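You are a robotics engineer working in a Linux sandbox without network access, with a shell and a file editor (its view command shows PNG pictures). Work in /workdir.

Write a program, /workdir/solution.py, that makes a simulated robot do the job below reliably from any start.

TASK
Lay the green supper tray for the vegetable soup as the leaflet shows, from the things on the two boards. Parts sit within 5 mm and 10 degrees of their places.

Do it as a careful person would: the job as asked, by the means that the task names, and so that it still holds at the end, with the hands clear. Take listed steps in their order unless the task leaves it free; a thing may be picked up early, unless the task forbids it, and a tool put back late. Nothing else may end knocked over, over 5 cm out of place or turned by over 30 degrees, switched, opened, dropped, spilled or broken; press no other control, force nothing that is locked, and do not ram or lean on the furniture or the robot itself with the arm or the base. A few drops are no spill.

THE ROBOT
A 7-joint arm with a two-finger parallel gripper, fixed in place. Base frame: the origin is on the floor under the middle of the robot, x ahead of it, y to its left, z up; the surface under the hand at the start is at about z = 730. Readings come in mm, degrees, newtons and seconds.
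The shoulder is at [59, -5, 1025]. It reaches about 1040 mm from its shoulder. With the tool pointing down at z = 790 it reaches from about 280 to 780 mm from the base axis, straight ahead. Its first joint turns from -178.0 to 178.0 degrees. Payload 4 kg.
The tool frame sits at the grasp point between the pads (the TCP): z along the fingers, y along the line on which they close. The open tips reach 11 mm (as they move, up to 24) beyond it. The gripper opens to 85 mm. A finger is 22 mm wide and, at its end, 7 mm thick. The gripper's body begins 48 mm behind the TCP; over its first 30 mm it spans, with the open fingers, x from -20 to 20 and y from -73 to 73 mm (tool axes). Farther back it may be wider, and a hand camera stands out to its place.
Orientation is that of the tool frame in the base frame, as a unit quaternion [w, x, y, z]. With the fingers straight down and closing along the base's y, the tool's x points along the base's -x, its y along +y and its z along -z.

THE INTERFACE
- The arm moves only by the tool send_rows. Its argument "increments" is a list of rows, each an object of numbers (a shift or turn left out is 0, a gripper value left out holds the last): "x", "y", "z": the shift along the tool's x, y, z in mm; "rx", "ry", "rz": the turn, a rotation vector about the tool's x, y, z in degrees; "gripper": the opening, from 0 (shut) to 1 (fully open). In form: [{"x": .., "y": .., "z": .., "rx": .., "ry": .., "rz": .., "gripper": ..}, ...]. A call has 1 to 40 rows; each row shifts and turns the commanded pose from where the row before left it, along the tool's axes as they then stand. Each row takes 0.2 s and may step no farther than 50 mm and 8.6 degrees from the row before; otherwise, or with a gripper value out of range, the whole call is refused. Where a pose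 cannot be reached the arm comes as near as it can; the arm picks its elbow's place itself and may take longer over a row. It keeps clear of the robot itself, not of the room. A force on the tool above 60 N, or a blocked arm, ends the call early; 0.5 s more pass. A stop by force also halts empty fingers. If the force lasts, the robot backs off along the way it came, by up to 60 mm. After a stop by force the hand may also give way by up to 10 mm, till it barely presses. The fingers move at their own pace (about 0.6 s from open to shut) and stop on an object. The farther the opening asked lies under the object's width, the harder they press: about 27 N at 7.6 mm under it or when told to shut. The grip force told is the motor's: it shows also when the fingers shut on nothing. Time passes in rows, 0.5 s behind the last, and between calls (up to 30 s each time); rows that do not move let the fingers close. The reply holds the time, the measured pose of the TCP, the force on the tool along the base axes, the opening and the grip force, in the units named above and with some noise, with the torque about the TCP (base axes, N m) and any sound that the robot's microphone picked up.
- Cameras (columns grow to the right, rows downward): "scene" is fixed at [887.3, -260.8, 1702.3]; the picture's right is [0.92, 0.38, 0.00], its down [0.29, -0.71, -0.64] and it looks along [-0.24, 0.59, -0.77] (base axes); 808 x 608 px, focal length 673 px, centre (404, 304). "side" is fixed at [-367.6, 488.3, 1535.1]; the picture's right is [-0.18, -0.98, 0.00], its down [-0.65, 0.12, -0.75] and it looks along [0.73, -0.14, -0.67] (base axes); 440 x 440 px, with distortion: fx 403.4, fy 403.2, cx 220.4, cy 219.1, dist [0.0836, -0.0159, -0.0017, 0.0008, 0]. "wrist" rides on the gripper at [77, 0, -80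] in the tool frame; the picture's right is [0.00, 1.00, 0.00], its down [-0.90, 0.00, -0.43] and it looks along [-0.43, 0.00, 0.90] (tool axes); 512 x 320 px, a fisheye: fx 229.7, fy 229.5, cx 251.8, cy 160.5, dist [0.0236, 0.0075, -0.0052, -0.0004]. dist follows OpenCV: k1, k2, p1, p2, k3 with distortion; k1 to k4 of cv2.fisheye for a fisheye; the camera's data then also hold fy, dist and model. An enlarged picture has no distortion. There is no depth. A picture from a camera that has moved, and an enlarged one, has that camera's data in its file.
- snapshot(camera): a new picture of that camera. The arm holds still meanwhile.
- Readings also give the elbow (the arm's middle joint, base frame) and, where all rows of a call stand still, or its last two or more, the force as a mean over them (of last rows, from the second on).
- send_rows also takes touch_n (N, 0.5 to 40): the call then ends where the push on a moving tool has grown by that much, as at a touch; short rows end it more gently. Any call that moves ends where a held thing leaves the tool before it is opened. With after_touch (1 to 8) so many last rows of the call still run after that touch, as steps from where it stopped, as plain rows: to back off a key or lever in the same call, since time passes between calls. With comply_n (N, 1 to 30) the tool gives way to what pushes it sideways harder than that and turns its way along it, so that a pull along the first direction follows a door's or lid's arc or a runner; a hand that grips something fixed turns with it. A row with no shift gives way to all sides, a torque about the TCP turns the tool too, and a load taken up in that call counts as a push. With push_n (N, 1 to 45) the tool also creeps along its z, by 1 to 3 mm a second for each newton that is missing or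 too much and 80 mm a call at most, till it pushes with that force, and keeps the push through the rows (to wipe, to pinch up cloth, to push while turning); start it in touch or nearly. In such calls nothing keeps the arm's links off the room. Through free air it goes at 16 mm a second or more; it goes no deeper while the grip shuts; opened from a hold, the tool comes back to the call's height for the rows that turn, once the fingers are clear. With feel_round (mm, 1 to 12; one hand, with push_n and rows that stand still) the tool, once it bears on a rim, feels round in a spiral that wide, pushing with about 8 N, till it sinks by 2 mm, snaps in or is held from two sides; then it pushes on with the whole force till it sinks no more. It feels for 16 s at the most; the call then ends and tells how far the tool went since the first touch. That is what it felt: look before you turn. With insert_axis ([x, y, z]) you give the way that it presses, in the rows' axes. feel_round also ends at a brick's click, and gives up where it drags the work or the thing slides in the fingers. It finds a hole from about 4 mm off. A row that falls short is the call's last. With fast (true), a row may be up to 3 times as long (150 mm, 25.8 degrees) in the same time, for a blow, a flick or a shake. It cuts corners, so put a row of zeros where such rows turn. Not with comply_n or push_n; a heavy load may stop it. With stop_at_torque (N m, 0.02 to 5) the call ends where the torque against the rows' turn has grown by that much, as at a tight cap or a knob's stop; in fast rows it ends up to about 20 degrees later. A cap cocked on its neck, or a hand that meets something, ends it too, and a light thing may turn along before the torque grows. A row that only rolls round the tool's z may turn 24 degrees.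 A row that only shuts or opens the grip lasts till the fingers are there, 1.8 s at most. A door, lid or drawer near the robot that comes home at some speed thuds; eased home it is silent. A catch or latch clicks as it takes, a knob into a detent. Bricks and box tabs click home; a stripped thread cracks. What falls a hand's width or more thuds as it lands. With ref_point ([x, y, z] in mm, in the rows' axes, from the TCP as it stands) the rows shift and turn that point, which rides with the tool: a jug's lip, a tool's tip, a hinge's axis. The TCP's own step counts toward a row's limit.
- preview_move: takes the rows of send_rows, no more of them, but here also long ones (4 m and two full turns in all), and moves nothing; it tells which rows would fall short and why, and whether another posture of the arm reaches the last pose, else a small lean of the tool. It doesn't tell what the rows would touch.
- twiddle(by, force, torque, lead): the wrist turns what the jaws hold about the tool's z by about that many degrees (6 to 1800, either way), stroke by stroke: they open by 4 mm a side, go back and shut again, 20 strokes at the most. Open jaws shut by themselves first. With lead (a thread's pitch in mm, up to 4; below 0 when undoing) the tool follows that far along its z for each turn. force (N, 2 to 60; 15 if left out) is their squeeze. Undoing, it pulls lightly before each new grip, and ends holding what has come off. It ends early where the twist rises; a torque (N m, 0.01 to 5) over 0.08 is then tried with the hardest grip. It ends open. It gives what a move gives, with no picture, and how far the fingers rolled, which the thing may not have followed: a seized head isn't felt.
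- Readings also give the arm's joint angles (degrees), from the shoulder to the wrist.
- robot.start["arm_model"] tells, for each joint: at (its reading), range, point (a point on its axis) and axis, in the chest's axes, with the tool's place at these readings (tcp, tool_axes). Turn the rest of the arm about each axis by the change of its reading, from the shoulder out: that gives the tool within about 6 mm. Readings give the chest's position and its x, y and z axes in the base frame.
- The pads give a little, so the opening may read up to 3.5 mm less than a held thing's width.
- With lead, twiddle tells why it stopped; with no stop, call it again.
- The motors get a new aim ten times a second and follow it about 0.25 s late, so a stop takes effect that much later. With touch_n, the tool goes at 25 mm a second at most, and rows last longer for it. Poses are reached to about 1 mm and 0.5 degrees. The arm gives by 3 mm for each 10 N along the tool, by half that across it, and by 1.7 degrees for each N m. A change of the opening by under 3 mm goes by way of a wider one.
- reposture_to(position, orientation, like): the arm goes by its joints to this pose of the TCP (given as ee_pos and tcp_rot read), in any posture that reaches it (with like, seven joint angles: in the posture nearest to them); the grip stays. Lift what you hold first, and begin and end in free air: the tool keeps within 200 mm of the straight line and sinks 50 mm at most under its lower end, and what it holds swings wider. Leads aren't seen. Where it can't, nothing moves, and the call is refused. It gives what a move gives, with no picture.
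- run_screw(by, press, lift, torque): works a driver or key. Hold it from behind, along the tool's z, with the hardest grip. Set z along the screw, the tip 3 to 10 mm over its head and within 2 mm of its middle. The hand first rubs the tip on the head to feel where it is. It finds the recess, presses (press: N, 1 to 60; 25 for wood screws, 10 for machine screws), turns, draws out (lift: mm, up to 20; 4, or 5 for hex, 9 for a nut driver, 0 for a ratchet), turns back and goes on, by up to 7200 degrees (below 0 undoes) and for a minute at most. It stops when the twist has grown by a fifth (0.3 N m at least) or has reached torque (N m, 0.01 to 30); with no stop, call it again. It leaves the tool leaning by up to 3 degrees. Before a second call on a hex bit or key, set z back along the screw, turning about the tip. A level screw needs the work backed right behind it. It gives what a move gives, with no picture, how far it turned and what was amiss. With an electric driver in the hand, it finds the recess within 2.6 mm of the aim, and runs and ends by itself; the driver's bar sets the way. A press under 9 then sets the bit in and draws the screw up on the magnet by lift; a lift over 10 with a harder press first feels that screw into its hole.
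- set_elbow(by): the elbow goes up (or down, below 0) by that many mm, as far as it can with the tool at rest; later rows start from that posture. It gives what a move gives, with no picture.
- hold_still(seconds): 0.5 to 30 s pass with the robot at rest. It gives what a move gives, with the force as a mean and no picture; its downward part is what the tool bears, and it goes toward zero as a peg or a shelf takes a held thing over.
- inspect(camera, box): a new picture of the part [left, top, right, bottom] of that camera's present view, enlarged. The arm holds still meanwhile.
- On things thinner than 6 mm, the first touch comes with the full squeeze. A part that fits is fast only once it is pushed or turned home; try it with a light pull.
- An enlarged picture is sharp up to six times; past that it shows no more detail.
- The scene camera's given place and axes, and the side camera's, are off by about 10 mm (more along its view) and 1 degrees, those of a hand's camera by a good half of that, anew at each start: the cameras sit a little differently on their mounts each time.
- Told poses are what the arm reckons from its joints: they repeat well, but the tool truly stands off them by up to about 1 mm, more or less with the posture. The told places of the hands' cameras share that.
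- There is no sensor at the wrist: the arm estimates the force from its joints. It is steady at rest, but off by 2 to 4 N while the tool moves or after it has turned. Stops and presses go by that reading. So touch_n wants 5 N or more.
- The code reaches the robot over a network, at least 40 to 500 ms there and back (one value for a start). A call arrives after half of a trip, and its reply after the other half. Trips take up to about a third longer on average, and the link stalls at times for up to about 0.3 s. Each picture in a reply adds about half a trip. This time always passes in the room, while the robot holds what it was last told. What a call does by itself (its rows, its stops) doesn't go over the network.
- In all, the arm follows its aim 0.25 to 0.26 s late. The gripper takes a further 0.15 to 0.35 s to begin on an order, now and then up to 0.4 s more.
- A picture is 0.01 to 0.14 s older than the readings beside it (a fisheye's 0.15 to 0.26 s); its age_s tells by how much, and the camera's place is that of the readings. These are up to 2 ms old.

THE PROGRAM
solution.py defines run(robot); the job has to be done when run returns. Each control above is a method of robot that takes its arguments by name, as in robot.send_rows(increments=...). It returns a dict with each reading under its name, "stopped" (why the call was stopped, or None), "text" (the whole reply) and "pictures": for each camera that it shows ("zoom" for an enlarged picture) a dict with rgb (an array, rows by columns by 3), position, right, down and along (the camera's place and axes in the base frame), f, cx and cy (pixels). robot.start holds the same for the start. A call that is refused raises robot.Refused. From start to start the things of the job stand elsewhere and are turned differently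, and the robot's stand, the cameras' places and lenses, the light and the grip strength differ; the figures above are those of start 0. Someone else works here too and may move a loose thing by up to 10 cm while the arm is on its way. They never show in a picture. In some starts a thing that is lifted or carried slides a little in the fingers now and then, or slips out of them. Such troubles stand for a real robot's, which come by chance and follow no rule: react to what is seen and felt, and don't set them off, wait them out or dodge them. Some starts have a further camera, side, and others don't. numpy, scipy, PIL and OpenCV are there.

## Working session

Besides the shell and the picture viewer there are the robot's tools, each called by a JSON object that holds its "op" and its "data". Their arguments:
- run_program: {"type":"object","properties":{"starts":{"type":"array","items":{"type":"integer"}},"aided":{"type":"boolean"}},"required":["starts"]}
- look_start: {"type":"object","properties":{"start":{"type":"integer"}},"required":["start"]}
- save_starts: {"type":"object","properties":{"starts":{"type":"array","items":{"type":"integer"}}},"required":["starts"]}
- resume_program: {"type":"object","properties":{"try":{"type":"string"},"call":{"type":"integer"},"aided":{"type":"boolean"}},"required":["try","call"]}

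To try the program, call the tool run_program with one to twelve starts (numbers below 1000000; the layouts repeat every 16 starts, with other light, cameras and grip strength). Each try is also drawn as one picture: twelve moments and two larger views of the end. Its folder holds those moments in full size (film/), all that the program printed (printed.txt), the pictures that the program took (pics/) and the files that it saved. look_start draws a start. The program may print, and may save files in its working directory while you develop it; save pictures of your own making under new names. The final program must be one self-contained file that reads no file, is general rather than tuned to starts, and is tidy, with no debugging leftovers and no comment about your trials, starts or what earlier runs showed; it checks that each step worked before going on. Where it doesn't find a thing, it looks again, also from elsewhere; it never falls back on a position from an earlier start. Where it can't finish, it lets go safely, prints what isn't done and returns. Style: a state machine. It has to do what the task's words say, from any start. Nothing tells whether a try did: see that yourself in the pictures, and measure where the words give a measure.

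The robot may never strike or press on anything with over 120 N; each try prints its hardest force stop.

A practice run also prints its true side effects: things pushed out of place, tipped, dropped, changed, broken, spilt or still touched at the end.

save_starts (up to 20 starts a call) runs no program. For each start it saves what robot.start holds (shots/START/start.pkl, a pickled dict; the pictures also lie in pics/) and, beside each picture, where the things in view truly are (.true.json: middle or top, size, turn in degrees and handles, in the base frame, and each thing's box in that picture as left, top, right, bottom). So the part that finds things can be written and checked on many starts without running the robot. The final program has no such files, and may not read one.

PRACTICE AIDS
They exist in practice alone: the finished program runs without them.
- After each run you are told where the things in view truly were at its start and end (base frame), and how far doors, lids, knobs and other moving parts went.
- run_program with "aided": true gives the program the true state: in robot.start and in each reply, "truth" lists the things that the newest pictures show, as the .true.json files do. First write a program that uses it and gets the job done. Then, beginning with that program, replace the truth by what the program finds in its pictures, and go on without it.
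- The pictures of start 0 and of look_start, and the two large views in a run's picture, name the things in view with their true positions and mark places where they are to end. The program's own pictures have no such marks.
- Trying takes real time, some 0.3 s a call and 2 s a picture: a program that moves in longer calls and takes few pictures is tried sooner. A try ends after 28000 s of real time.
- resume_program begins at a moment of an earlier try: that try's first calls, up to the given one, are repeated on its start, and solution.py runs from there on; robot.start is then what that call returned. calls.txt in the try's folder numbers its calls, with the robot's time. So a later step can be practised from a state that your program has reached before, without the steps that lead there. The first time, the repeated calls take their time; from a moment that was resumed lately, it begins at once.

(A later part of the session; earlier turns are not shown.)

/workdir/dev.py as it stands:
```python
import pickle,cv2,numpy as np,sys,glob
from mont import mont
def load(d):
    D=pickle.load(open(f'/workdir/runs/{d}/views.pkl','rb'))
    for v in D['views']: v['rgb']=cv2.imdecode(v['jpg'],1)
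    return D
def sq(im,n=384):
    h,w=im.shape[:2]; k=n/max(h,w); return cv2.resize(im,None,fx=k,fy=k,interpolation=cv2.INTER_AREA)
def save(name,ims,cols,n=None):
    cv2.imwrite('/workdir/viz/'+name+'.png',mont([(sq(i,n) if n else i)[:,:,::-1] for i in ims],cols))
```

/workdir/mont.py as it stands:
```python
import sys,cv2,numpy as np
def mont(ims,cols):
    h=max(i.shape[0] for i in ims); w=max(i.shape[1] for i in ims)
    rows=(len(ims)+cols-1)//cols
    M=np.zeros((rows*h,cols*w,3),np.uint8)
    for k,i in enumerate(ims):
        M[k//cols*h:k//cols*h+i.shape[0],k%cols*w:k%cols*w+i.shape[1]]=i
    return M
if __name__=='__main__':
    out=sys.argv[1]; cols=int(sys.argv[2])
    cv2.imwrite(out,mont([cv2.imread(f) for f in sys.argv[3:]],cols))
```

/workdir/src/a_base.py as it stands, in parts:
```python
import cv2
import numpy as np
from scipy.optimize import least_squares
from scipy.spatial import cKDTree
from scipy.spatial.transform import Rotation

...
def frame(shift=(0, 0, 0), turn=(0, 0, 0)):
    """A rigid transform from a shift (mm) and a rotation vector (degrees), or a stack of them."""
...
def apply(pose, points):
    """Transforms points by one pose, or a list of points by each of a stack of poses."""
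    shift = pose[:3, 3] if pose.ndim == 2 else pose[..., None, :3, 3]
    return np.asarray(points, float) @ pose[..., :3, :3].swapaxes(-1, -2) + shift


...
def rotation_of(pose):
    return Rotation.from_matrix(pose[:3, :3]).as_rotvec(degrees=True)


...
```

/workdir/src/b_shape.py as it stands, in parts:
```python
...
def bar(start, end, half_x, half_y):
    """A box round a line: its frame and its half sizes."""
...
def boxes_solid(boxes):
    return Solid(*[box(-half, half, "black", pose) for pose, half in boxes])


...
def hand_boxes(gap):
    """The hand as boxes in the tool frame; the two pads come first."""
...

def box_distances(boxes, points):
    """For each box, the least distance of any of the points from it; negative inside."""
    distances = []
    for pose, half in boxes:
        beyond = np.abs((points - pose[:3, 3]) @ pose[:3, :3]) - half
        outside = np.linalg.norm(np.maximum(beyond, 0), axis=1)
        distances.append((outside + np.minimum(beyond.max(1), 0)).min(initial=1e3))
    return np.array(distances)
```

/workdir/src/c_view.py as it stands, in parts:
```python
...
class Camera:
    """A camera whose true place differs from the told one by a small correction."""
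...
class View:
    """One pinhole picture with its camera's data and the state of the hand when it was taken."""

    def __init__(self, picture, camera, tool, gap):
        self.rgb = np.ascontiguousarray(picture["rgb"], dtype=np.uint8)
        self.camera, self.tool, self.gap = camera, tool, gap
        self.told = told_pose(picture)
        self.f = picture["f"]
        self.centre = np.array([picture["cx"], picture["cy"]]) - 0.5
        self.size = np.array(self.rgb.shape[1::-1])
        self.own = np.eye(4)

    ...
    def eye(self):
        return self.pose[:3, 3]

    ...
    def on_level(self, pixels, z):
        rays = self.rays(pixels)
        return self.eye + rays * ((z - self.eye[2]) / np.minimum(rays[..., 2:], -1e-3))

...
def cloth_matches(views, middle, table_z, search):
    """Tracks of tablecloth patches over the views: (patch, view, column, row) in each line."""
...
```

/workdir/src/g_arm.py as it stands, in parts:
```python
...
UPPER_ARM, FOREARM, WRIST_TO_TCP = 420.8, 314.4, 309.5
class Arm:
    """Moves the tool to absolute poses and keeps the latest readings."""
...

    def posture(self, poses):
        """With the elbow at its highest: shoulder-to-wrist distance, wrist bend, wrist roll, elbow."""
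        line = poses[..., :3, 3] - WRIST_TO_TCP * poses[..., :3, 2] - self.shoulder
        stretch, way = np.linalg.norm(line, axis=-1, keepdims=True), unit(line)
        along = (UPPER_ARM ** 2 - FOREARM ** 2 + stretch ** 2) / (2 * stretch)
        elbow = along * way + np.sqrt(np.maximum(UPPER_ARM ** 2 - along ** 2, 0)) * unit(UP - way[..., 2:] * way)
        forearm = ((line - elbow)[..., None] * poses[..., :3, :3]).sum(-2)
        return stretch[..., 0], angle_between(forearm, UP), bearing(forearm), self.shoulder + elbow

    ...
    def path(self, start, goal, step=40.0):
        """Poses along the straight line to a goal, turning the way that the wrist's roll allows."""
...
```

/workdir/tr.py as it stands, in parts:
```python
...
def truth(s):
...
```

{"op": "run_program", "data": {"starts": [18,19,20,21,22,23,24,25,26,27,28,29], "aided": true}}

```text
start 18: the program ran to its end; ended at 34 s after 21 calls; force stops 0; side effects: none; picture: runs/010_start18/film.png
truly, at the start (base frame, mm): green supper tray middle [547.0, -86.0, 738.0], turned -84.0 degrees; cruet block middle [657.0, -430.0, 751.0], turned -162.0 degrees; olive oil cruet middle [478.0, -390.0, 797.0], turned 35.0 degrees; salt pot middle [740.0, -302.0, 760.0], turned 69.0 degrees; pepper pot middle [682.0, -313.0, 760.0], turned -8.0 degrees; almond oil cruet middle [473.0, -606.0, 788.0], turned 129.0 degrees; yellow saucer middle [600.0, 382.0, 749.0], turned -3.0 degrees; yellow bowl middle [630.0, 210.0, 766.0], turned 128.0 degrees; toast rack middle [482.0, 174.0, 754.0], turned -169.0 degrees; toast half middle [457.0, -498.0, 768.0], turned -90.0 degrees; toast half middle [493.0, -498.0, 768.0], turned -90.0 degrees; toast half middle [529.0, -498.0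, 768.0], turned -90.0 degrees; yellow spoon middle [468.0, 318.0, 750.0], turned -76.0 degrees; soup spoon middle [795.0, -8.0, 768.0], turned -93.0 degrees; soup bowl middle [794.0, 19.0, 758.0], turned -90.0 degrees; bread slice middle [818.0, -103.0, 760.0]
truly, at the end (base frame, mm): green supper tray middle [547.0, -86.0, 738.0], turned -84.0 degrees; cruet block middle [657.0, -430.0, 751.0], turned -162.0 degrees; olive oil cruet middle [478.0, -390.0, 797.0], turned 35.0 degrees; salt pot middle [740.0, -302.0, 760.0], turned 69.0 degrees; pepper pot middle [682.0, -313.0, 760.0], turned -8.0 degrees; almond oil cruet middle [473.0, -606.0, 788.0], turned 129.0 degrees; yellow saucer middle [600.0, 382.0, 749.0], turned -3.0 degrees; yellow bowl middle [630.0, 210.0, 766.0], turned 128.0 degrees; toast rack middle [482.0, 174.0, 754.0], turned -169.0 degrees; toast half middle [457.0, -498.0, 768.0], turned -90.0 degrees; toast half middle [493.0, -498.0, 768.0], turned -90.0 degrees; toast half middle [529.0, -498.0, 768.0], turned -90.0 degrees; yellow spoon middle [468.0, 318.0, 750.0], turned -76.0 degrees; beech board middle [549.0, 280.0, 734.0], turned -76.0 degrees; tumbler middle [750.0, 470.0, 776.0], turned -90.0 degrees; tumbler middle [800.0, 350.0, 776.0], turned -90.0 degrees
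1.5 [0.0, 0.12, 0.0, 0.0, 0.0, 0.0]

start 19: the program ran to its end; ended at 30 s after 22 calls; force stops 0; side effects: none; picture: runs/010_start19/film.png
truly, at the start (base frame, mm): green supper tray middle [453.0, 407.0, 738.0], turned -43.0 degrees; cruet block middle [712.0, 224.0, 752.0], turned -45.0 degrees; olive oil cruet middle [561.0, 139.0, 797.0], turned -157.0 degrees; salt pot middle [582.0, 60.0, 760.0], turned -179.0 degrees; pepper pot middle [612.0, 217.0, 769.0], turned -75.0 degrees; almond oil cruet middle [757.0, 442.0, 788.0], turned 148.0 degrees; yellow saucer middle [192.0, 725.0, 749.0], turned -159.0 degrees; yellow bowl middle [396.0, 690.0, 757.0], turned -46.0 degrees; toast rack middle [195.0, 517.0, 754.0], turned -22.0 degrees; toast half middle [675.0, 42.0, 768.0], turned -45.0 degrees; toast half middle [701.0, 67.0, 768.0], turned -45.0 degrees; toast half middle [726.0, 93.0, 768.0], turned -45.0 degrees; yellow spoon middle [130.0, 620.0, 750.0], turned -46.0 degrees; beech board middle [219.0, 629.0, 734.0], turned -46.0 degrees
truly, at the end (base frame, mm): green supper tray middle [453.0, 407.0, 738.0], turned -43.0 degrees; cruet block middle [712.0, 224.0, 752.0], turned -45.0 degrees; olive oil cruet middle [561.0, 139.0, 797.0], turned -157.0 degrees; salt pot middle [582.0, 60.0, 760.0], turned -179.0 degrees; pepper pot middle [612.0, 217.0, 769.0], turned -75.0 degrees; almond oil cruet middle [757.0, 442.0, 788.0], turned 148.0 degrees; yellow saucer middle [192.0, 725.0, 749.0], turned -159.0 degrees; yellow bowl middle [396.0, 690.0, 757.0], turned -46.0 degrees; toast rack middle [195.0, 517.0, 754.0], turned -22.0 degrees; toast half middle [675.0, 42.0, 768.0], turned -45.0 degrees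; toast half middle [701.0, 67.0, 768.0], turned -45.0 degrees; toast half middle [726.0, 93.0, 768.0], turned -45.0 degrees; yellow spoon middle [130.0, 620.0, 750.0], turned -46.0 degrees; beech board middle [219.0, 629.0, 734.0], turned -46.0 degrees; tumbler middle [318.0, 884.0, 776.0], turned -45.0 degrees; tumbler middle [198.0, 933.0, 776.0], turned -45.0 degrees
1.0 [0.0, 0.0, 0.0, 0.0, 0.02, 0.05]

start 20: the program ran to its end; ended at 29 s after 22 calls; force stops 0; side effects: none; picture: runs/010_start20/film.png
truly, at the start (base frame, mm): green supper tray middle [447.0, 320.0, 738.0], turned -45.0 degrees; cruet block middle [712.0, 154.0, 752.0], turned -45.0 degrees; olive oil cruet middle [839.0, 253.0, 788.0], turned 84.0 degrees; salt pot middle [566.0, 166.0, 769.0], turned -110.0 degrees; pepper pot middle [612.0, -31.0, 760.0], turned -92.0 degrees; almond oil cruet middle [585.0, 53.0, 797.0], turned -107.0 degrees; yellow saucer middle [217.0, 687.0, 749.0], turned -23.0 degrees; yellow bowl middle [302.0, 530.0, 766.0], turned -44.0 degrees; toast rack middle [227.0, 452.0, 754.0], turned 46.0 degrees; toast half middle [675.0, -29.0, 768.0], turned -45.0 degrees; toast half middle [701.0, -3.0, 768.0], turned -45.0 degrees; toast half middle [726.0, 22.0, 768.0], turned -45.0 degrees; yellow spoon middle [131.0, 541.0, 750.0], turned -44.0 degrees; beech board middle [680.0, 87.0, 742.0], turned -45.0 degrees; soup bowl middle [905.0, -70.0, 758.0], turned -63.0 degrees
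truly, at the end (base frame, mm): green supper tray middle [447.0, 320.0, 738.0], turned -45.0 degrees; cruet block middle [712.0, 154.0, 752.0], turned -45.0 degrees; olive oil cruet middle [839.0, 253.0, 788.0], turned 84.0 degrees; salt pot middle [566.0, 166.0, 769.0], turned -110.0 degrees; pepper pot middle [612.0, -31.0, 760.0], turned -92.0 degrees; almond oil cruet middle [585.0, 53.0, 797.0], turned -107.0 degrees; yellow saucer middle [217.0, 687.0, 749.0], turned -23.0 degrees; yellow bowl middle [302.0, 530.0, 766.0], turned -44.0 degrees; toast rack middle [227.0, 452.0, 754.0], turned 46.0 degrees; toast half middle [675.0, -29.0, 768.0], turned -45.0 degrees; toast half middle [701.0, -3.0, 768.0], turned -45.0 degrees; toast half middle [726.0, 22.0, 768.0], turned -45.0 degrees; yellow spoon middle [131.0, 541.0, 750.0], turned -44.0 degrees; beech board middle [220.0, 553.0, 734.0], turned -44.0 degrees; tumbler middle [198.0, 863.0, 776.0], turned -45.0 degrees; tumbler middle [318.0, 813.0, 776.0], turned -45.0 degrees
1.1 [0.0, 0.0, 0.0, 0.0, 0.05, 0.0]

start 21: the program ran to its end; ended at 23 s after 20 calls; force stops 0; side effects: none; picture: runs/010_start21/film.png
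truly, at the start (base frame, mm): green supper tray middle [364.0, 311.0, 738.0], turned -43.0 degrees; cruet block middle [622.0, 141.0, 752.0], turned -46.0 degrees; olive oil cruet middle [674.0, 338.0, 788.0], turned -43.0 degrees; salt pot middle [719.0, 281.0, 760.0], turned 149.0 degrees; pepper pot middle [739.0, 213.0, 760.0], turned 164.0 degrees; almond oil cruet middle [498.0, 162.0, 797.0], turned 122.0 degrees; yellow saucer middle [146.0, 684.0, 749.0], turned 119.0 degrees; yellow bowl middle [258.0, 574.0, 766.0], turned -66.0 degrees; toast rack middle [144.0, 476.0, 754.0], turned 45.0 degrees; toast half middle [583.0, -41.0, 768.0], turned -46.0 degrees; toast half middle [609.0, -16.0, 768.0], turned -46.0 degrees; toast half middle [634.0, 9.0, 768.0], turned -46.0 degrees; yellow spoon middle [50.0, 567.0, 750.0], turned -45.0 degrees; beech board middle [589.0, 74.0, 742.0], turned -46.0 degrees; soup bowl middle [780.0, -85.0, 758.0], turned -58.0 degrees; soup spoon middle [874.0, 123.0, 741.0], turned 37.0 degrees
truly, at the end (base frame, mm): green supper tray middle [364.0, 311.0, 738.0], turned -43.0 degrees; cruet block middle [622.0, 141.0, 752.0], turned -46.0 degrees; olive oil cruet middle [674.0, 338.0, 788.0], turned -43.0 degrees; salt pot middle [719.0, 281.0, 760.0], turned 149.0 degrees; pepper pot middle [739.0, 213.0, 760.0], turned 164.0 degrees; almond oil cruet middle [498.0, 162.0, 797.0], turned 122.0 degrees; yellow saucer middle [146.0, 684.0, 749.0], turned 119.0 degrees; yellow bowl middle [258.0, 574.0, 766.0], turned -66.0 degrees; toast rack middle [144.0, 476.0, 754.0], turned 45.0 degrees; toast half middle [583.0, -41.0, 768.0], turned -46.0 degrees; toast half middle [609.0, -16.0, 768.0], turned -46.0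 degrees; toast half middle [634.0, 9.0, 768.0], turned -46.0 degrees; yellow spoon middle [50.0, 567.0, 750.0], turned -45.0 degrees; beech board middle [139.0, 577.0, 734.0], turned -45.0 degrees; tumbler middle [127.0, 863.0, 776.0], turned -45.0 degrees; tumbler middle [247.0, 813.0, 776.0], turned -45.0 degrees
1.3 [0.0, 0.12, 0.0, 0.0, 0.07, 0.0]

start 22: the program ran to its end; ended at 29 s after 20 calls; force stops 0; side effects: none; picture: runs/010_start22/film.png
truly, at the start (base frame, mm): green supper tray middle [482.0, 279.0, 738.0], turned -43.0 degrees; cruet block middle [745.0, 122.0, 752.0], turned -45.0 degrees; olive oil cruet middle [793.0, 302.0, 788.0], turned 5.0 degrees; salt pot middle [634.0, 65.0, 769.0], turned 15.0 degrees; pepper pot middle [611.0, -20.0, 760.0], turned -15.0 degrees; almond oil cruet middle [839.0, -86.0, 788.0], turned 46.0 degrees; yellow saucer middle [206.0, 658.0, 749.0], turned -32.0 degrees; yellow bowl middle [405.0, 603.0, 757.0], turned -165.0 degrees; toast rack middle [219.0, 418.0, 754.0], turned 136.0 degrees; toast half middle [708.0, -60.0, 768.0], turned -45.0 degrees; toast half middle [734.0, -35.0, 768.0], turned -45.0 degrees; toast half middle [759.0, -10.0, 768.0], turned -45.0 degrees; yellow spoon middle [150.0, 515.0, 750.0], turned -52.0 degrees; bread slice middle [710.0, 438.0, 769.0]; bread plate middle [693.0, 432.0, 749.0], turned -45.0 degrees; soup spoon middle [603.0, 522.0, 768.0], turned -48.0 degrees
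truly, at the end (base frame, mm): green supper tray middle [482.0, 279.0, 738.0], turned -43.0 degrees; cruet block middle [745.0, 122.0, 752.0], turned -45.0 degrees; olive oil cruet middle [793.0, 302.0, 788.0], turned 5.0 degrees; salt pot middle [634.0, 65.0, 769.0], turned 15.0 degrees; pepper pot middle [611.0, -20.0, 760.0], turned -15.0 degrees; almond oil cruet middle [839.0, -86.0, 788.0], turned 46.0 degrees; yellow saucer middle [206.0, 658.0, 749.0], turned -32.0 degrees; yellow bowl middle [405.0, 603.0, 757.0], turned -165.0 degrees; toast rack middle [219.0, 418.0, 754.0], turned 136.0 degrees; toast half middle [708.0, -60.0, 768.0], turned -45.0 degrees; toast half middle [734.0, -35.0, 768.0], turned -45.0 degrees; toast half middle [759.0, -10.0, 768.0], turned -45.0 degrees; yellow spoon middle [150.0, 515.0, 750.0], turned -52.0 degrees; beech board middle [240.0, 513.0, 734.0], turned -52.0 degrees; tumbler middle [353.0, 778.0, 776.0], turned -45.0 degrees; tumbler middle [233.0, 827.0, 776.0], turned -45.0 degrees
1.4 [0.0, 0.0, 0.0, 0.0, 0.0, 0.0]

start 23: the program ran to its end; ended at 24 s after 22 calls; force stops 0; side effects: none; picture: runs/010_start23/film.png
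truly, at the start (base frame, mm): green supper tray middle [512.0, 234.0, 738.0], turned -45.0 degrees; cruet block middle [850.0, 93.0, 750.0], turned 148.0 degrees; olive oil cruet middle [701.0, 48.0, 797.0], turned 92.0 degrees; salt pot middle [621.0, -47.0, 761.0], turned 82.0 degrees; pepper pot middle [810.0, 251.0, 760.0], turned -122.0 degrees; almond oil cruet middle [643.0, 26.0, 797.0], turned -133.0 degrees; yellow saucer middle [194.0, 643.0, 746.0], turned 124.0 degrees; yellow bowl middle [370.0, 487.0, 766.0], turned -34.0 degrees; toast rack middle [310.0, 397.0, 754.0], turned 56.0 degrees; toast half middle [746.0, -100.0, 768.0], turned -45.0 degrees; toast half middle [771.0, -74.0, 768.0], turned -45.0 degrees; toast half middle [797.0, -49.0, 768.0], turned -45.0 degrees; yellow spoon middle [200.0, 468.0, 750.0], turned -34.0 degrees; beech board middle [286.0, 496.0, 734.0], turned -34.0 degrees; soup bowl middle [618.0, 504.0, 758.0], turned -45.0 degrees; soup spoon middle [638.0, 486.0, 768.0], turned -48.0 degrees
truly, at the end (base frame, mm): green supper tray middle [512.0, 234.0, 738.0], turned -45.0 degrees; cruet block middle [850.0, 93.0, 750.0], turned 148.0 degrees; olive oil cruet middle [701.0, 48.0, 797.0], turned 92.0 degrees; salt pot middle [621.0, -47.0, 761.0], turned 82.0 degrees; pepper pot middle [810.0, 251.0, 760.0], turned -122.0 degrees; almond oil cruet middle [643.0, 26.0, 797.0], turned -133.0 degrees; yellow saucer middle [194.0, 643.0, 746.0], turned 124.0 degrees; yellow bowl middle [370.0, 487.0, 766.0], turned -34.0 degrees; toast rack middle [310.0, 397.0, 754.0], turned 56.0 degrees; toast half middle [746.0, -100.0, 768.0], turned -45.0 degrees; toast half middle [771.0, -74.0, 768.0], turned -45.0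 degrees; toast half middle [797.0, -49.0, 768.0], turned -45.0 degrees; yellow spoon middle [200.0, 468.0, 750.0], turned -34.0 degrees; beech board middle [286.0, 496.0, 734.0], turned -34.0 degrees; tumbler middle [389.0, 742.0, 776.0], turned -45.0 degrees; tumbler middle [269.0, 792.0, 776.0], turned -45.0 degrees
1.5 [0.0, 0.0, 0.0, 0.0, 0.02, 0.0]

start 24: the program ran to its end; ended at 32 s after 23 calls; force stops 0; side effects: none; picture: runs/010_start24/film.png
truly, at the start (base frame, mm): green supper tray middle [420.0, 305.0, 738.0], turned -45.0 degrees; cruet block middle [731.0, 205.0, 743.0], turned -27.0 degrees; olive oil cruet middle [540.0, 17.0, 797.0], turned -2.0 degrees; salt pot middle [626.0, 156.0, 769.0], turned 83.0 degrees; pepper pot middle [605.0, -94.0, 760.0], turned -19.0 degrees; almond oil cruet middle [624.0, 66.0, 797.0], turned -90.0 degrees; yellow saucer middle [155.0, 627.0, 749.0], turned 153.0 degrees; yellow bowl middle [243.0, 501.0, 766.0], turned -42.0 degrees; toast rack middle [178.0, 379.0, 754.0], turned -12.0 degrees; toast half middle [640.0, -64.0, 768.0], turned -45.0 degrees; toast half middle [665.0, -39.0, 768.0], turned -45.0 degrees; toast half middle [691.0, -13.0, 768.0], turned -45.0 degrees; yellow spoon middle [72.0, 507.0, 750.0], turned -42.0 degrees; soup spoon middle [532.0, 521.0, 768.0], turned -48.0 degrees; soup bowl middle [512.0, 540.0, 758.0], turned -45.0 degrees; bread slice middle [640.0, 437.0, 769.0]
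truly, at the end (base frame, mm): green supper tray middle [420.0, 305.0, 738.0], turned -45.0 degrees; cruet block middle [731.0, 205.0, 743.0], turned -27.0 degrees; olive oil cruet middle [540.0, 17.0, 797.0], turned -2.0 degrees; salt pot middle [626.0, 156.0, 769.0], turned 83.0 degrees; pepper pot middle [605.0, -94.0, 760.0], turned -19.0 degrees; almond oil cruet middle [624.0, 66.0, 797.0], turned -90.0 degrees; yellow saucer middle [155.0, 627.0, 749.0], turned 153.0 degrees; yellow bowl middle [243.0, 501.0, 766.0], turned -42.0 degrees; toast rack middle [178.0, 379.0, 754.0], turned -12.0 degrees; toast half middle [640.0, -64.0, 768.0], turned -45.0 degrees; toast half middle [665.0, -39.0, 768.0], turned -45.0 degrees; toast half middle [691.0, -13.0, 768.0], turned -45.0 degrees; yellow spoon middle [72.0, 507.0, 750.0], turned -42.0 degrees; beech board middle [160.0, 521.0, 734.0], turned -42.0 degrees; tumbler middle [283.0, 778.0, 776.0], turned -45.0 degrees; tumbler middle [163.0, 827.0, 776.0], turned -45.0 degrees
1.2 [0.0, 0.0, 0.0, 0.0, 0.0, 0.0]

start 25: the program ran to its end; ended at 28 s after 22 calls; force stops 0; side effects: none; picture: runs/010_start25/film.png
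truly, at the start (base frame, mm): green supper tray middle [465.0, 286.0, 738.0], turned -50.0 degrees; cruet block middle [739.0, 113.0, 752.0], turned -38.0 degrees; olive oil cruet middle [762.0, 266.0, 788.0], turned -101.0 degrees; salt pot middle [601.0, 53.0, 769.0], turned -33.0 degrees; pepper pot middle [850.0, 29.0, 769.0], turned -112.0 degrees; almond oil cruet middle [636.0, -19.0, 797.0], turned 0.0 degrees; yellow saucer middle [205.0, 682.0, 748.0], turned -41.0 degrees; yellow bowl middle [340.0, 548.0, 766.0], turned 177.0 degrees; toast rack middle [218.0, 395.0, 754.0], turned 120.0 degrees; toast half middle [724.0, -73.0, 768.0], turned -38.0 degrees; toast half middle [746.0, -45.0, 768.0], turned -38.0 degrees; toast half middle [768.0, -16.0, 768.0], turned -38.0 degrees; yellow spoon middle [128.0, 510.0, 750.0], turned -41.0 degrees; soup spoon middle [603.0, 521.0, 768.0], turned -48.0 degrees; soup bowl middle [583.0, 540.0, 758.0], turned -45.0 degrees; beech board middle [216.0, 526.0, 734.0], turned -41.0 degrees
truly, at the end (base frame, mm): green supper tray middle [465.0, 286.0, 738.0], turned -50.0 degrees; cruet block middle [739.0, 113.0, 752.0], turned -38.0 degrees; olive oil cruet middle [762.0, 266.0, 788.0], turned -101.0 degrees; salt pot middle [601.0, 53.0, 769.0], turned -33.0 degrees; pepper pot middle [850.0, 29.0, 769.0], turned -112.0 degrees; almond oil cruet middle [636.0, -19.0, 797.0], turned 0.0 degrees; yellow saucer middle [205.0, 682.0, 748.0], turned -41.0 degrees; yellow bowl middle [340.0, 548.0, 766.0], turned 177.0 degrees; toast rack middle [218.0, 395.0, 754.0], turned 120.0 degrees; toast half middle [724.0, -73.0, 768.0], turned -38.0 degrees; toast half middle [746.0, -45.0, 768.0], turned -38.0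 degrees; toast half middle [768.0, -16.0, 768.0], turned -38.0 degrees; yellow spoon middle [128.0, 510.0, 750.0], turned -41.0 degrees; beech board middle [216.0, 526.0, 734.0], turned -41.0 degrees; tumbler middle [354.0, 778.0, 776.0], turned -45.0 degrees; tumbler middle [233.0, 827.0, 776.0], turned -45.0 degrees
1.3 [0.0, 0.0, 0.0, 0.0, 0.14, 0.0]

start 26: the program ran to its end; ended at 32 s after 21 calls; force stops 0; side effects: none; picture: runs/010_start26/film.png
truly, at the start (base frame, mm): green supper tray middle [484.0, -46.0, 738.0], turned -89.0 degrees; cruet block middle [628.0, -343.0, 750.0], turned -139.0 degrees; olive oil cruet middle [487.0, -260.0, 797.0], turned -90.0 degrees; salt pot middle [426.0, -555.0, 760.0], turned -5.0 degrees; pepper pot middle [353.0, -297.0, 761.0], turned 152.0 degrees; almond oil cruet middle [568.0, -468.0, 797.0], turned 48.0 degrees; yellow saucer middle [620.0, 368.0, 746.0], turned 77.0 degrees; yellow bowl middle [472.0, 200.0, 766.0], turned 164.0 degrees; toast rack middle [500.0, 380.0, 754.0], turned -173.0 degrees; toast half middle [407.0, -448.0, 768.0], turned -90.0 degrees; toast half middle [443.0, -448.0, 768.0], turned -90.0 degrees; toast half middle [479.0, -448.0, 768.0], turned -90.0 degrees; yellow spoon middle [432.0, 344.0, 750.0], turned -86.0 degrees; soup spoon middle [745.0, 42.0, 768.0], turned -93.0 degrees; soup bowl middle [744.0, 69.0, 758.0], turned -90.0 degrees; bread slice middle [761.0, -93.0, 769.0]
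truly, at the end (base frame, mm): green supper tray middle [484.0, -46.0, 738.0], turned -89.0 degrees; cruet block middle [628.0, -343.0, 750.0], turned -139.0 degrees; olive oil cruet middle [487.0, -260.0, 797.0], turned -90.0 degrees; salt pot middle [426.0, -555.0, 760.0], turned -5.0 degrees; pepper pot middle [353.0, -297.0, 761.0], turned 152.0 degrees; almond oil cruet middle [568.0, -468.0, 797.0], turned 48.0 degrees; yellow saucer middle [620.0, 368.0, 746.0], turned 77.0 degrees; yellow bowl middle [472.0, 200.0, 766.0], turned 164.0 degrees; toast rack middle [500.0, 380.0, 754.0], turned -173.0 degrees; toast half middle [407.0, -448.0, 768.0], turned -90.0 degrees; toast half middle [443.0, -448.0, 768.0], turned -90.0 degrees; toast half middle [479.0, -448.0, 768.0], turned -90.0 degrees; yellow spoon middle [432.0, 344.0, 750.0], turned -86.0 degrees; beech board middle [506.0, 293.0, 734.0], turned -86.0 degrees; tumbler middle [750.0, 400.0, 776.0], turned -90.0 degrees; tumbler middle [700.0, 520.0, 776.0], turned -90.0 degrees
1.3 [0.0, 0.0, 0.0, 0.0, 0.02, 0.12]

start 27: the program ran to its end; ended at 37 s after 22 calls; force stops 0; side effects: none; picture: runs/010_start27/film.png
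truly, at the start (base frame, mm): green supper tray middle [438.0, 386.0, 738.0], turned -45.0 degrees; cruet block middle [666.0, 259.0, 752.0], turned 57.0 degrees; olive oil cruet middle [722.0, -39.0, 788.0], turned -112.0 degrees; salt pot middle [549.0, 182.0, 769.0], turned -45.0 degrees; pepper pot middle [821.0, 138.0, 769.0], turned -106.0 degrees; almond oil cruet middle [730.0, 202.0, 797.0], turned 136.0 degrees; yellow saucer middle [162.0, 765.0, 749.0], turned 150.0 degrees; yellow bowl middle [318.0, 656.0, 766.0], turned 3.0 degrees; toast rack middle [231.0, 493.0, 754.0], turned -22.0 degrees; toast half middle [675.0, 42.0, 768.0], turned -45.0 degrees; toast half middle [701.0, 67.0, 768.0], turned -45.0 degrees; toast half middle [726.0, 93.0, 768.0], turned -45.0 degrees; yellow spoon middle [115.0, 602.0, 750.0], turned -39.0 degrees; beech board middle [203.0, 622.0, 734.0], turned -39.0 degrees
truly, at the end (base frame, mm): green supper tray middle [438.0, 386.0, 738.0], turned -45.0 degrees; cruet block middle [666.0, 259.0, 752.0], turned 57.0 degrees; olive oil cruet middle [722.0, -39.0, 788.0], turned -112.0 degrees; salt pot middle [549.0, 182.0, 769.0], turned -45.0 degrees; pepper pot middle [821.0, 138.0, 769.0], turned -106.0 degrees; almond oil cruet middle [730.0, 202.0, 797.0], turned 136.0 degrees; yellow saucer middle [162.0, 765.0, 749.0], turned 150.0 degrees; yellow bowl middle [318.0, 656.0, 766.0], turned 3.0 degrees; toast rack middle [231.0, 493.0, 754.0], turned -22.0 degrees; toast half middle [675.0, 42.0, 768.0], turned -45.0 degrees; toast half middle [701.0, 67.0, 768.0], turned -45.0 degrees; toast half middle [726.0, 93.0, 768.0], turned -45.0 degrees; yellow spoon middle [115.0, 602.0, 750.0], turned -39.0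 degrees; beech board middle [203.0, 622.0, 734.0], turned -39.0 degrees; tumbler middle [318.0, 884.0, 776.0], turned -45.0 degrees; tumbler middle [198.0, 933.0, 776.0], turned -45.0 degrees
1.2 [0.0, 0.0, 0.02, 0.05, 0.0, 0.0]

start 28: the program ran to its end; ended at 31 s after 24 calls; force stops 0; side effects: none; picture: runs/010_start28/film.png
truly, at the start (base frame, mm): green supper tray middle [474.0, 269.0, 738.0], turned -48.0 degrees; cruet block middle [806.0, 156.0, 750.0], turned -145.0 degrees; olive oil cruet middle [753.0, 274.0, 788.0], turned -157.0 degrees; salt pot middle [668.0, -96.0, 760.0], turned -6.0 degrees; pepper pot middle [630.0, 108.0, 769.0], turned 117.0 degrees; almond oil cruet middle [759.0, -170.0, 788.0], turned 179.0 degrees; yellow saucer middle [166.0, 637.0, 749.0], turned -76.0 degrees; yellow bowl middle [413.0, 601.0, 757.0], turned 59.0 degrees; toast rack middle [283.0, 434.0, 754.0], turned -60.0 degrees; toast half middle [711.0, -64.0, 768.0], turned -45.0 degrees; toast half middle [736.0, -39.0, 768.0], turned -45.0 degrees; toast half middle [762.0, -13.0, 768.0], turned -45.0 degrees; yellow spoon middle [146.0, 497.0, 750.0], turned -38.0 degrees; beech board middle [233.0, 518.0, 734.0], turned -38.0 degrees
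truly, at the end (base frame, mm): green supper tray middle [474.0, 269.0, 738.0], turned -48.0 degrees; cruet block middle [806.0, 156.0, 750.0], turned -145.0 degrees; olive oil cruet middle [753.0, 274.0, 788.0], turned -157.0 degrees; salt pot middle [668.0, -96.0, 760.0], turned -6.0 degrees; pepper pot middle [630.0, 108.0, 769.0], turned 117.0 degrees; almond oil cruet middle [759.0, -170.0, 788.0], turned 179.0 degrees; yellow saucer middle [166.0, 637.0, 749.0], turned -76.0 degrees; yellow bowl middle [413.0, 601.0, 757.0], turned 59.0 degrees; toast rack middle [283.0, 434.0, 754.0], turned -60.0 degrees; toast half middle [711.0, -64.0, 768.0], turned -45.0 degrees; toast half middle [736.0, -39.0, 768.0], turned -45.0 degrees; toast half middle [762.0, -13.0, 768.0], turned -45.0 degrees; yellow spoon middle [146.0, 497.0, 750.0], turned -38.0 degrees; beech board middle [233.0, 518.0, 734.0], turned -38.0 degrees; tumbler middle [354.0, 778.0, 776.0], turned -45.0 degrees; tumbler middle [233.0, 827.0, 776.0], turned -45.0 degrees
2.0 [0.0, 0.0, 0.05, 0.02, 0.05, 0.02]

start 29: the program ran to its end; ended at 28 s after 21 calls; force stops 0; side effects: none; picture: runs/010_start29/film.png
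truly, at the start (base frame, mm): green supper tray middle [518.0, -100.0, 738.0], turned -90.0 degrees; cruet block middle [612.0, -395.0, 752.0], turned -90.0 degrees; olive oil cruet middle [546.0, -325.0, 797.0], turned 50.0 degrees; salt pot middle [516.0, -603.0, 761.0], turned 164.0 degrees; pepper pot middle [457.0, -301.0, 769.0], turned 152.0 degrees; almond oil cruet middle [455.0, -410.0, 797.0], turned -9.0 degrees; yellow saucer middle [616.0, 373.0, 747.0], turned -172.0 degrees; yellow bowl middle [678.0, 170.0, 762.0], turned -76.0 degrees; toast rack middle [547.0, 226.0, 754.0], turned -2.0 degrees; toast half middle [457.0, -498.0, 768.0], turned -90.0 degrees; toast half middle [493.0, -498.0, 768.0], turned -90.0 degrees; toast half middle [529.0, -498.0, 768.0], turned -90.0 degrees; yellow spoon middle [483.0, 287.0, 750.0], turned -92.0 degrees; beech board middle [542.0, -420.0, 742.0], turned -90.0 degrees; bread slice middle [812.0, -143.0, 769.0]; bread plate middle [795.0, -134.0, 749.0], turned -90.0 degrees
truly, at the end (base frame, mm): green supper tray middle [518.0, -100.0, 738.0], turned -90.0 degrees; cruet block middle [612.0, -395.0, 752.0], turned -90.0 degrees; olive oil cruet middle [546.0, -325.0, 797.0], turned 50.0 degrees; salt pot middle [516.0, -603.0, 761.0], turned 164.0 degrees; pepper pot middle [457.0, -301.0, 769.0], turned 152.0 degrees; almond oil cruet middle [455.0, -410.0, 797.0], turned -9.0 degrees; yellow saucer middle [616.0, 373.0, 747.0], turned -172.0 degrees; yellow bowl middle [678.0, 170.0, 762.0], turned -76.0 degrees; toast rack middle [547.0, 226.0, 754.0], turned -2.0 degrees; toast half middle [457.0, -498.0, 768.0], turned -90.0 degrees; toast half middle [493.0, -498.0, 768.0], turned -90.0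 degrees; toast half middle [529.0, -498.0, 768.0], turned -90.0 degrees; yellow spoon middle [483.0, 287.0, 750.0], turned -92.0 degrees; beech board middle [551.0, 229.0, 734.0], turned -92.0 degrees; tumbler middle [750.0, 470.0, 776.0], turned -90.0 degrees; tumbler middle [800.0, 350.0, 776.0], turned -90.0 degrees
1.1 [0.0, 0.07, 0.0, 0.0, 0.05, 0.0]
```

{"op": "run_program", "data": {"starts": [30,31], "aided": true}}

```text
start 30: the program ran to its end; ended at 27 s after 23 calls; force stops 0; side effects: none; picture: runs/011_start30/film.png
truly, at the start (base frame, mm): green supper tray middle [513.0, 172.0, 738.0], turned -44.0 degrees; cruet block middle [828.0, -32.0, 752.0], turned 115.0 degrees; olive oil cruet middle [715.0, -67.0, 797.0], turned 115.0 degrees; salt pot middle [605.0, -55.0, 769.0], turned 109.0 degrees; pepper pot middle [766.0, -252.0, 760.0], turned 55.0 degrees; almond oil cruet middle [634.0, -117.0, 788.0], turned -105.0 degrees; yellow saucer middle [300.0, 542.0, 748.0], turned 180.0 degrees; yellow bowl middle [361.0, 374.0, 766.0], turned -47.0 degrees; toast rack middle [294.0, 291.0, 754.0], turned -132.0 degrees; toast half middle [746.0, -170.0, 768.0], turned -45.0 degrees; toast half middle [771.0, -145.0, 768.0], turned -45.0 degrees; toast half middle [797.0, -120.0, 768.0], turned -45.0 degrees; yellow spoon middle [192.0, 394.0, 750.0], turned -47.0 degrees; beech board middle [751.0, -55.0, 742.0], turned -45.0 degrees
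truly, at the end (base frame, mm): green supper tray middle [513.0, 172.0, 738.0], turned -44.0 degrees; cruet block middle [828.0, -32.0, 752.0], turned 115.0 degrees; olive oil cruet middle [715.0, -67.0, 797.0], turned 115.0 degrees; salt pot middle [605.0, -55.0, 769.0], turned 109.0 degrees; pepper pot middle [766.0, -252.0, 760.0], turned 55.0 degrees; almond oil cruet middle [634.0, -117.0, 788.0], turned -105.0 degrees; yellow saucer middle [300.0, 542.0, 748.0], turned 180.0 degrees; yellow bowl middle [361.0, 374.0, 766.0], turned -47.0 degrees; toast rack middle [294.0, 291.0, 754.0], turned -132.0 degrees; toast half middle [746.0, -170.0, 768.0], turned -45.0 degrees; toast half middle [771.0, -145.0, 768.0], turned -45.0 degrees; toast half middle [797.0, -120.0, 768.0], turned -45.0 degrees; yellow spoon middle [192.0, 394.0, 750.0], turned -47.0 degrees; beech board middle [281.0, 401.0, 734.0], turned -47.0 degrees; tumbler middle [269.0, 721.0, 776.0], turned -45.0 degrees; tumbler middle [389.0, 672.0, 776.0], turned -45.0 degrees
0.9 [0.0, 0.0, 0.07, 0.05, 0.0, 0.0]

start 31: the program ran to its end; ended at 26 s after 21 calls; force stops 0; side effects: none; picture: runs/011_start31/film.png
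truly, at the start (base frame, mm): green supper tray middle [373.0, 350.0, 738.0], turned -45.0 degrees; cruet block middle [641.0, 154.0, 752.0], turned -45.0 degrees; olive oil cruet middle [533.0, 144.0, 797.0], turned -160.0 degrees; salt pot middle [661.0, 289.0, 760.0], turned 113.0 degrees; pepper pot middle [498.0, 53.0, 769.0], turned 164.0 degrees; almond oil cruet middle [708.0, -74.0, 788.0], turned 122.0 degrees; yellow saucer middle [127.0, 678.0, 749.0], turned -48.0 degrees; yellow bowl middle [264.0, 591.0, 766.0], turned -117.0 degrees; toast rack middle [146.0, 498.0, 754.0], turned 42.0 degrees; toast half middle [605.0, -29.0, 768.0], turned -45.0 degrees; toast half middle [630.0, -3.0, 768.0], turned -45.0 degrees; toast half middle [655.0, 22.0, 768.0], turned -45.0 degrees; yellow spoon middle [57.0, 594.0, 750.0], turned -48.0 degrees; beech board middle [609.0, 87.0, 742.0], turned -45.0 degrees
truly, at the end (base frame, mm): green supper tray middle [373.0, 350.0, 738.0], turned -45.0 degrees; cruet block middle [641.0, 154.0, 752.0], turned -45.0 degrees; olive oil cruet middle [533.0, 144.0, 797.0], turned -160.0 degrees; salt pot middle [661.0, 289.0, 760.0], turned 113.0 degrees; pepper pot middle [498.0, 53.0, 769.0], turned 164.0 degrees; almond oil cruet middle [708.0, -74.0, 788.0], turned 122.0 degrees; yellow saucer middle [127.0, 678.0, 749.0], turned -48.0 degrees; yellow bowl middle [264.0, 591.0, 766.0], turned -117.0 degrees; toast rack middle [146.0, 498.0, 754.0], turned 42.0 degrees; toast half middle [605.0, -29.0, 768.0], turned -45.0 degrees; toast half middle [630.0, -3.0, 768.0], turned -45.0 degrees; toast half middle [655.0, 22.0, 768.0], turned -45.0 degrees; yellow spoon middle [57.0, 594.0, 750.0], turned -48.0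 degrees; beech board middle [147.0, 599.0, 734.0], turned -48.0 degrees; tumbler middle [127.0, 863.0, 776.0], turned -45.0 degrees; tumbler middle [247.0, 813.0, 776.0], turned -45.0 degrees
1.4 [0.0, 0.12, 0.0, 0.0, 0.0, 0.0]
```

```bash
cd /workdir && python3 - <<'E'
s=open('/workdir/src/c_view.py').read()
s=s.replace('''    def __init__(self, picture, camera, tool, gap):
        self.rgb = np.ascontiguousarray(picture["rgb"], dtype=np.uint8)
        self.camera, self.tool, self.gap = camera, tool, gap
''','''    def __init__(self, picture, camera, tool, bodies):
        self.rgb = np.ascontiguousarray(picture["rgb"], dtype=np.uint8)
        self.camera, self.tool, self.bodies = camera, tool, bodies
''').replace("with its camera's data and the state of the hand when it was taken","with its camera's data, and the tool's pose and the robot's bodies when it was taken")
s+='''
def calibrate(views, middle, table_z):
    """Corrects the cameras until all views agree on the cloth's pattern; returns the table's height and the misfit."""
    cameras = list(dict.fromkeys(view.camera for view in views))
    hand_views = [view for view in views if view.camera.on_hand]
    spread = np.r_[np.tile([10, 10, 10, 1, 1, 1], len(cameras)),
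                   np.tile([0.4, 0.4, 0.4, 0.05, 0.05, 0.05], len(hand_views)), 1.5]

    def misfits(values, tracks):
        changes = frame(*values[:-1].reshape(-1, 2, 3).swapaxes(0, 1))
        for camera, change in zip(cameras, changes):
            camera.correction = change
        for view, change in zip(hand_views, changes[len(cameras):]):
            view.own = change
        spots = np.zeros((len(tracks), 2))
        for k, view in enumerate(views):
            spots[tracks[:, 1] == k] = view.on_level(tracks[tracks[:, 1] == k, 2:], table_z + values[-1])[:, :2]
        _, patch, counts = np.unique(tracks[:, 0], return_inverse=True, return_counts=True)
        means = np.transpose([np.bincount(patch, axis) / counts for axis in spots.T])
        return (spots - means[patch]).ravel()

    values, scatter = np.zeros(len(spread)), np.inf
    misfits(values, np.zeros((0, 4)))
    for search in (45, 6, 4):
        tracks = cloth_matches(views, middle, table_z + values[-1], search)
        if len(tracks) < 100:
            return table_z, np.inf
        errors = misfits(values, tracks)
        for _ in range(6):
            slopes = np.transpose([misfits(values + 1e-3 * way, tracks) - errors for way in np.eye(len(values))]) * 1e3
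            scatter = max(1.5 * np.median(abs(errors)), 0.1)
            weights = 1 / (1 + (errors / (2 * scatter)) ** 2) / max(scatter, 0.3) ** 2
            normal = slopes.T @ (slopes * weights[:, None]) + np.diag(spread ** -2)
            values = values - np.linalg.solve(normal, slopes.T @ (weights * errors) + values / spread ** 2)
            errors = misfits(values, tracks)
    return table_z + values[-1], scatter
'''
open('/workdir/src/c_view.py','w').write(s)
s=open('/workdir/src/b_shape.py').read()
a=s.index('def box_distances')
s=s[:a]+'''@functools.cache
def hand_solid(gap):
    return boxes_solid(hand_boxes(gap))


@functools.cache
def fingers_solid(gap):
    """What the hand's own camera can see of the hand."""
    return boxes_solid(hand_boxes(gap)[:14])

'''
open('/workdir/src/b_shape.py','w').write(s)
s=open('/workdir/src/a_base.py').read()
s=s.replace("import cv2\n","import functools\n\nimport cv2\n").replace("from scipy.optimize import least_squares\nfrom scipy.spatial import cKDTree\n","")
open('/workdir/src/a_base.py','w').write(s)
s=open('/workdir/src/g_arm.py').read()
s=s.replace('''    def posture(self''','''    def bodies(self, camera):
        """The parts of the robot that may stand in a camera's way."""
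        if camera.on_hand:
            return [(fingers_solid(round(self.gap)), self.tool)]
        wrist = apply(self.tool, (0, 0, -WRIST_TO_TCP))
        links = boxes_solid([bar(self.shoulder, self.elbow, 50, 50), bar(self.elbow, wrist, 50, 50)])
        return [(hand_solid(round(self.gap)), self.tool), (links, np.eye(4))]

    def posture(self''')
open('/workdir/src/g_arm.py','w').write(s)
E
cat > off.py <<'E'
# offline access to survey datasets
from dev import *
import os,time,types,tr as TR
for f in sorted(glob.glob('/workdir/src/[a-i]_*.py')):
    if '0.py' not in f: exec(compile(open(f).read(),f,'exec'))
class FakeRobot:
    def __init__(s,start): s.start=start
def survey(s,recal=False):
    d=os.path.basename(glob.glob(f'/workdir/runs/0[01]?_start{s}')[0]); D=load(d); arm=Arm(FakeRobot(D['start']))
    cams={n:Camera(n,p,arm.tool) for n,p in D['start']['pictures'].items()}; V=[]
    for v in D['views']:
        arm.tool,arm.gap,arm.elbow=v['tool'],v['gap'],v['elbow']; c=cams[v['cam']]; V.append(View(v,c,v['tool'],arm.bodies(c)))
    T=TR.truth(s%16); f=f'/workdir/runs/{d}/cal.pkl'
    if recal or not os.path.exists(f):
        t=time.time(); z,sc=calibrate(V,np.array(T['green supper tray']['centre']),730.)
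        print(s,len(V),'z',round(z,2),'scatter',round(sc,2),'wrist',np.round(np.r_[cams['wrist'].correction[:3,3],rotation_of(cams['wrist'].correction)],1),round(time.time()-t,1),flush=True)
        pickle.dump(dict(z=z,cams={k:c.correction for k,c in cams.items()},own=[v.own for v in V]),open(f,'wb'))
    C=pickle.load(open(f,'rb'))
    for k in cams: cams[k].correction=C['cams'][k]
    for v,o in zip(V,C['own']): v.own=o
    return V,T,C['z'],arm
if __name__=='__main__':
    for s in range(16,32): survey(s,True)
E
python3 off.py
```

```text
16 13 z 729.62 scatter 0.1 wrist [-2.  -3.6 -0.   0.6 -0.  -0.1] 4.8
17 13 z 729.89 scatter 0.1 wrist [ 1.1 -0.1  2.3  0.1  0.8 -0.3] 4.5
18 14 z 730.7 scatter 0.1 wrist [-2.1 -0.7 -2.1 -0.1 -0.3 -0.2] 5.2
19 14 z 729.99 scatter 0.1 wrist [-2.1  1.6 -1.6 -0.1  0.8 -0.3] 5.4
20 14 z 729.42 scatter 0.1 wrist [-0.3  0.9  1.8 -0.5 -0.3  0.9] 5.1
21 13 z 730.16 scatter 0.1 wrist [  1.5   4.1 -11.6   0.5   0.1  -0.3] 4.6
22 13 z 730.89 scatter 0.1 wrist [ 0.7 -4.1 -5.9 -0.3 -0.9  0.5] 4.8
23 14 z 730.38 scatter 0.1 wrist [ 2.5  0.4 -3.3 -0.3 -0.3  0.4] 5.2
24 15 z 730.3 scatter 0.1 wrist [-2.  -0.1 -4.6 -0.3  0.  -0.5] 5.9
25 14 z 730.87 scatter 0.1 wrist [ 5.  -0.2 17.6  0.3 -0.3 -0.3] 5.4
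26 14 z 730.14 scatter 0.1 wrist [-0.   6.1 -4.8 -0.2 -0.3 -0.1] 5.4
27 14 z 730.08 scatter 0.12 wrist [ 3.8  1.1 -3.5 -0.  -0.1  0.3] 5.2
28 15 z 730.1 scatter 0.1 wrist [-0.2  1.4 -6.1 -0.1  0.3 -0.5] 5.8
29 13 z 729.64 scatter 0.1 wrist [ 3.3 -3.3 -8.7 -0.  -0.4  0. ] 5.2
30 14 z 730.43 scatter 0.1 wrist [-1.8  1.9 -2.2 -0.6  0.2  0.5] 6.5
31 14 z 728.95 scatter 0.1 wrist [-0.4  2.2 -4.7  0.2 -1.   0.2] 6.0
```

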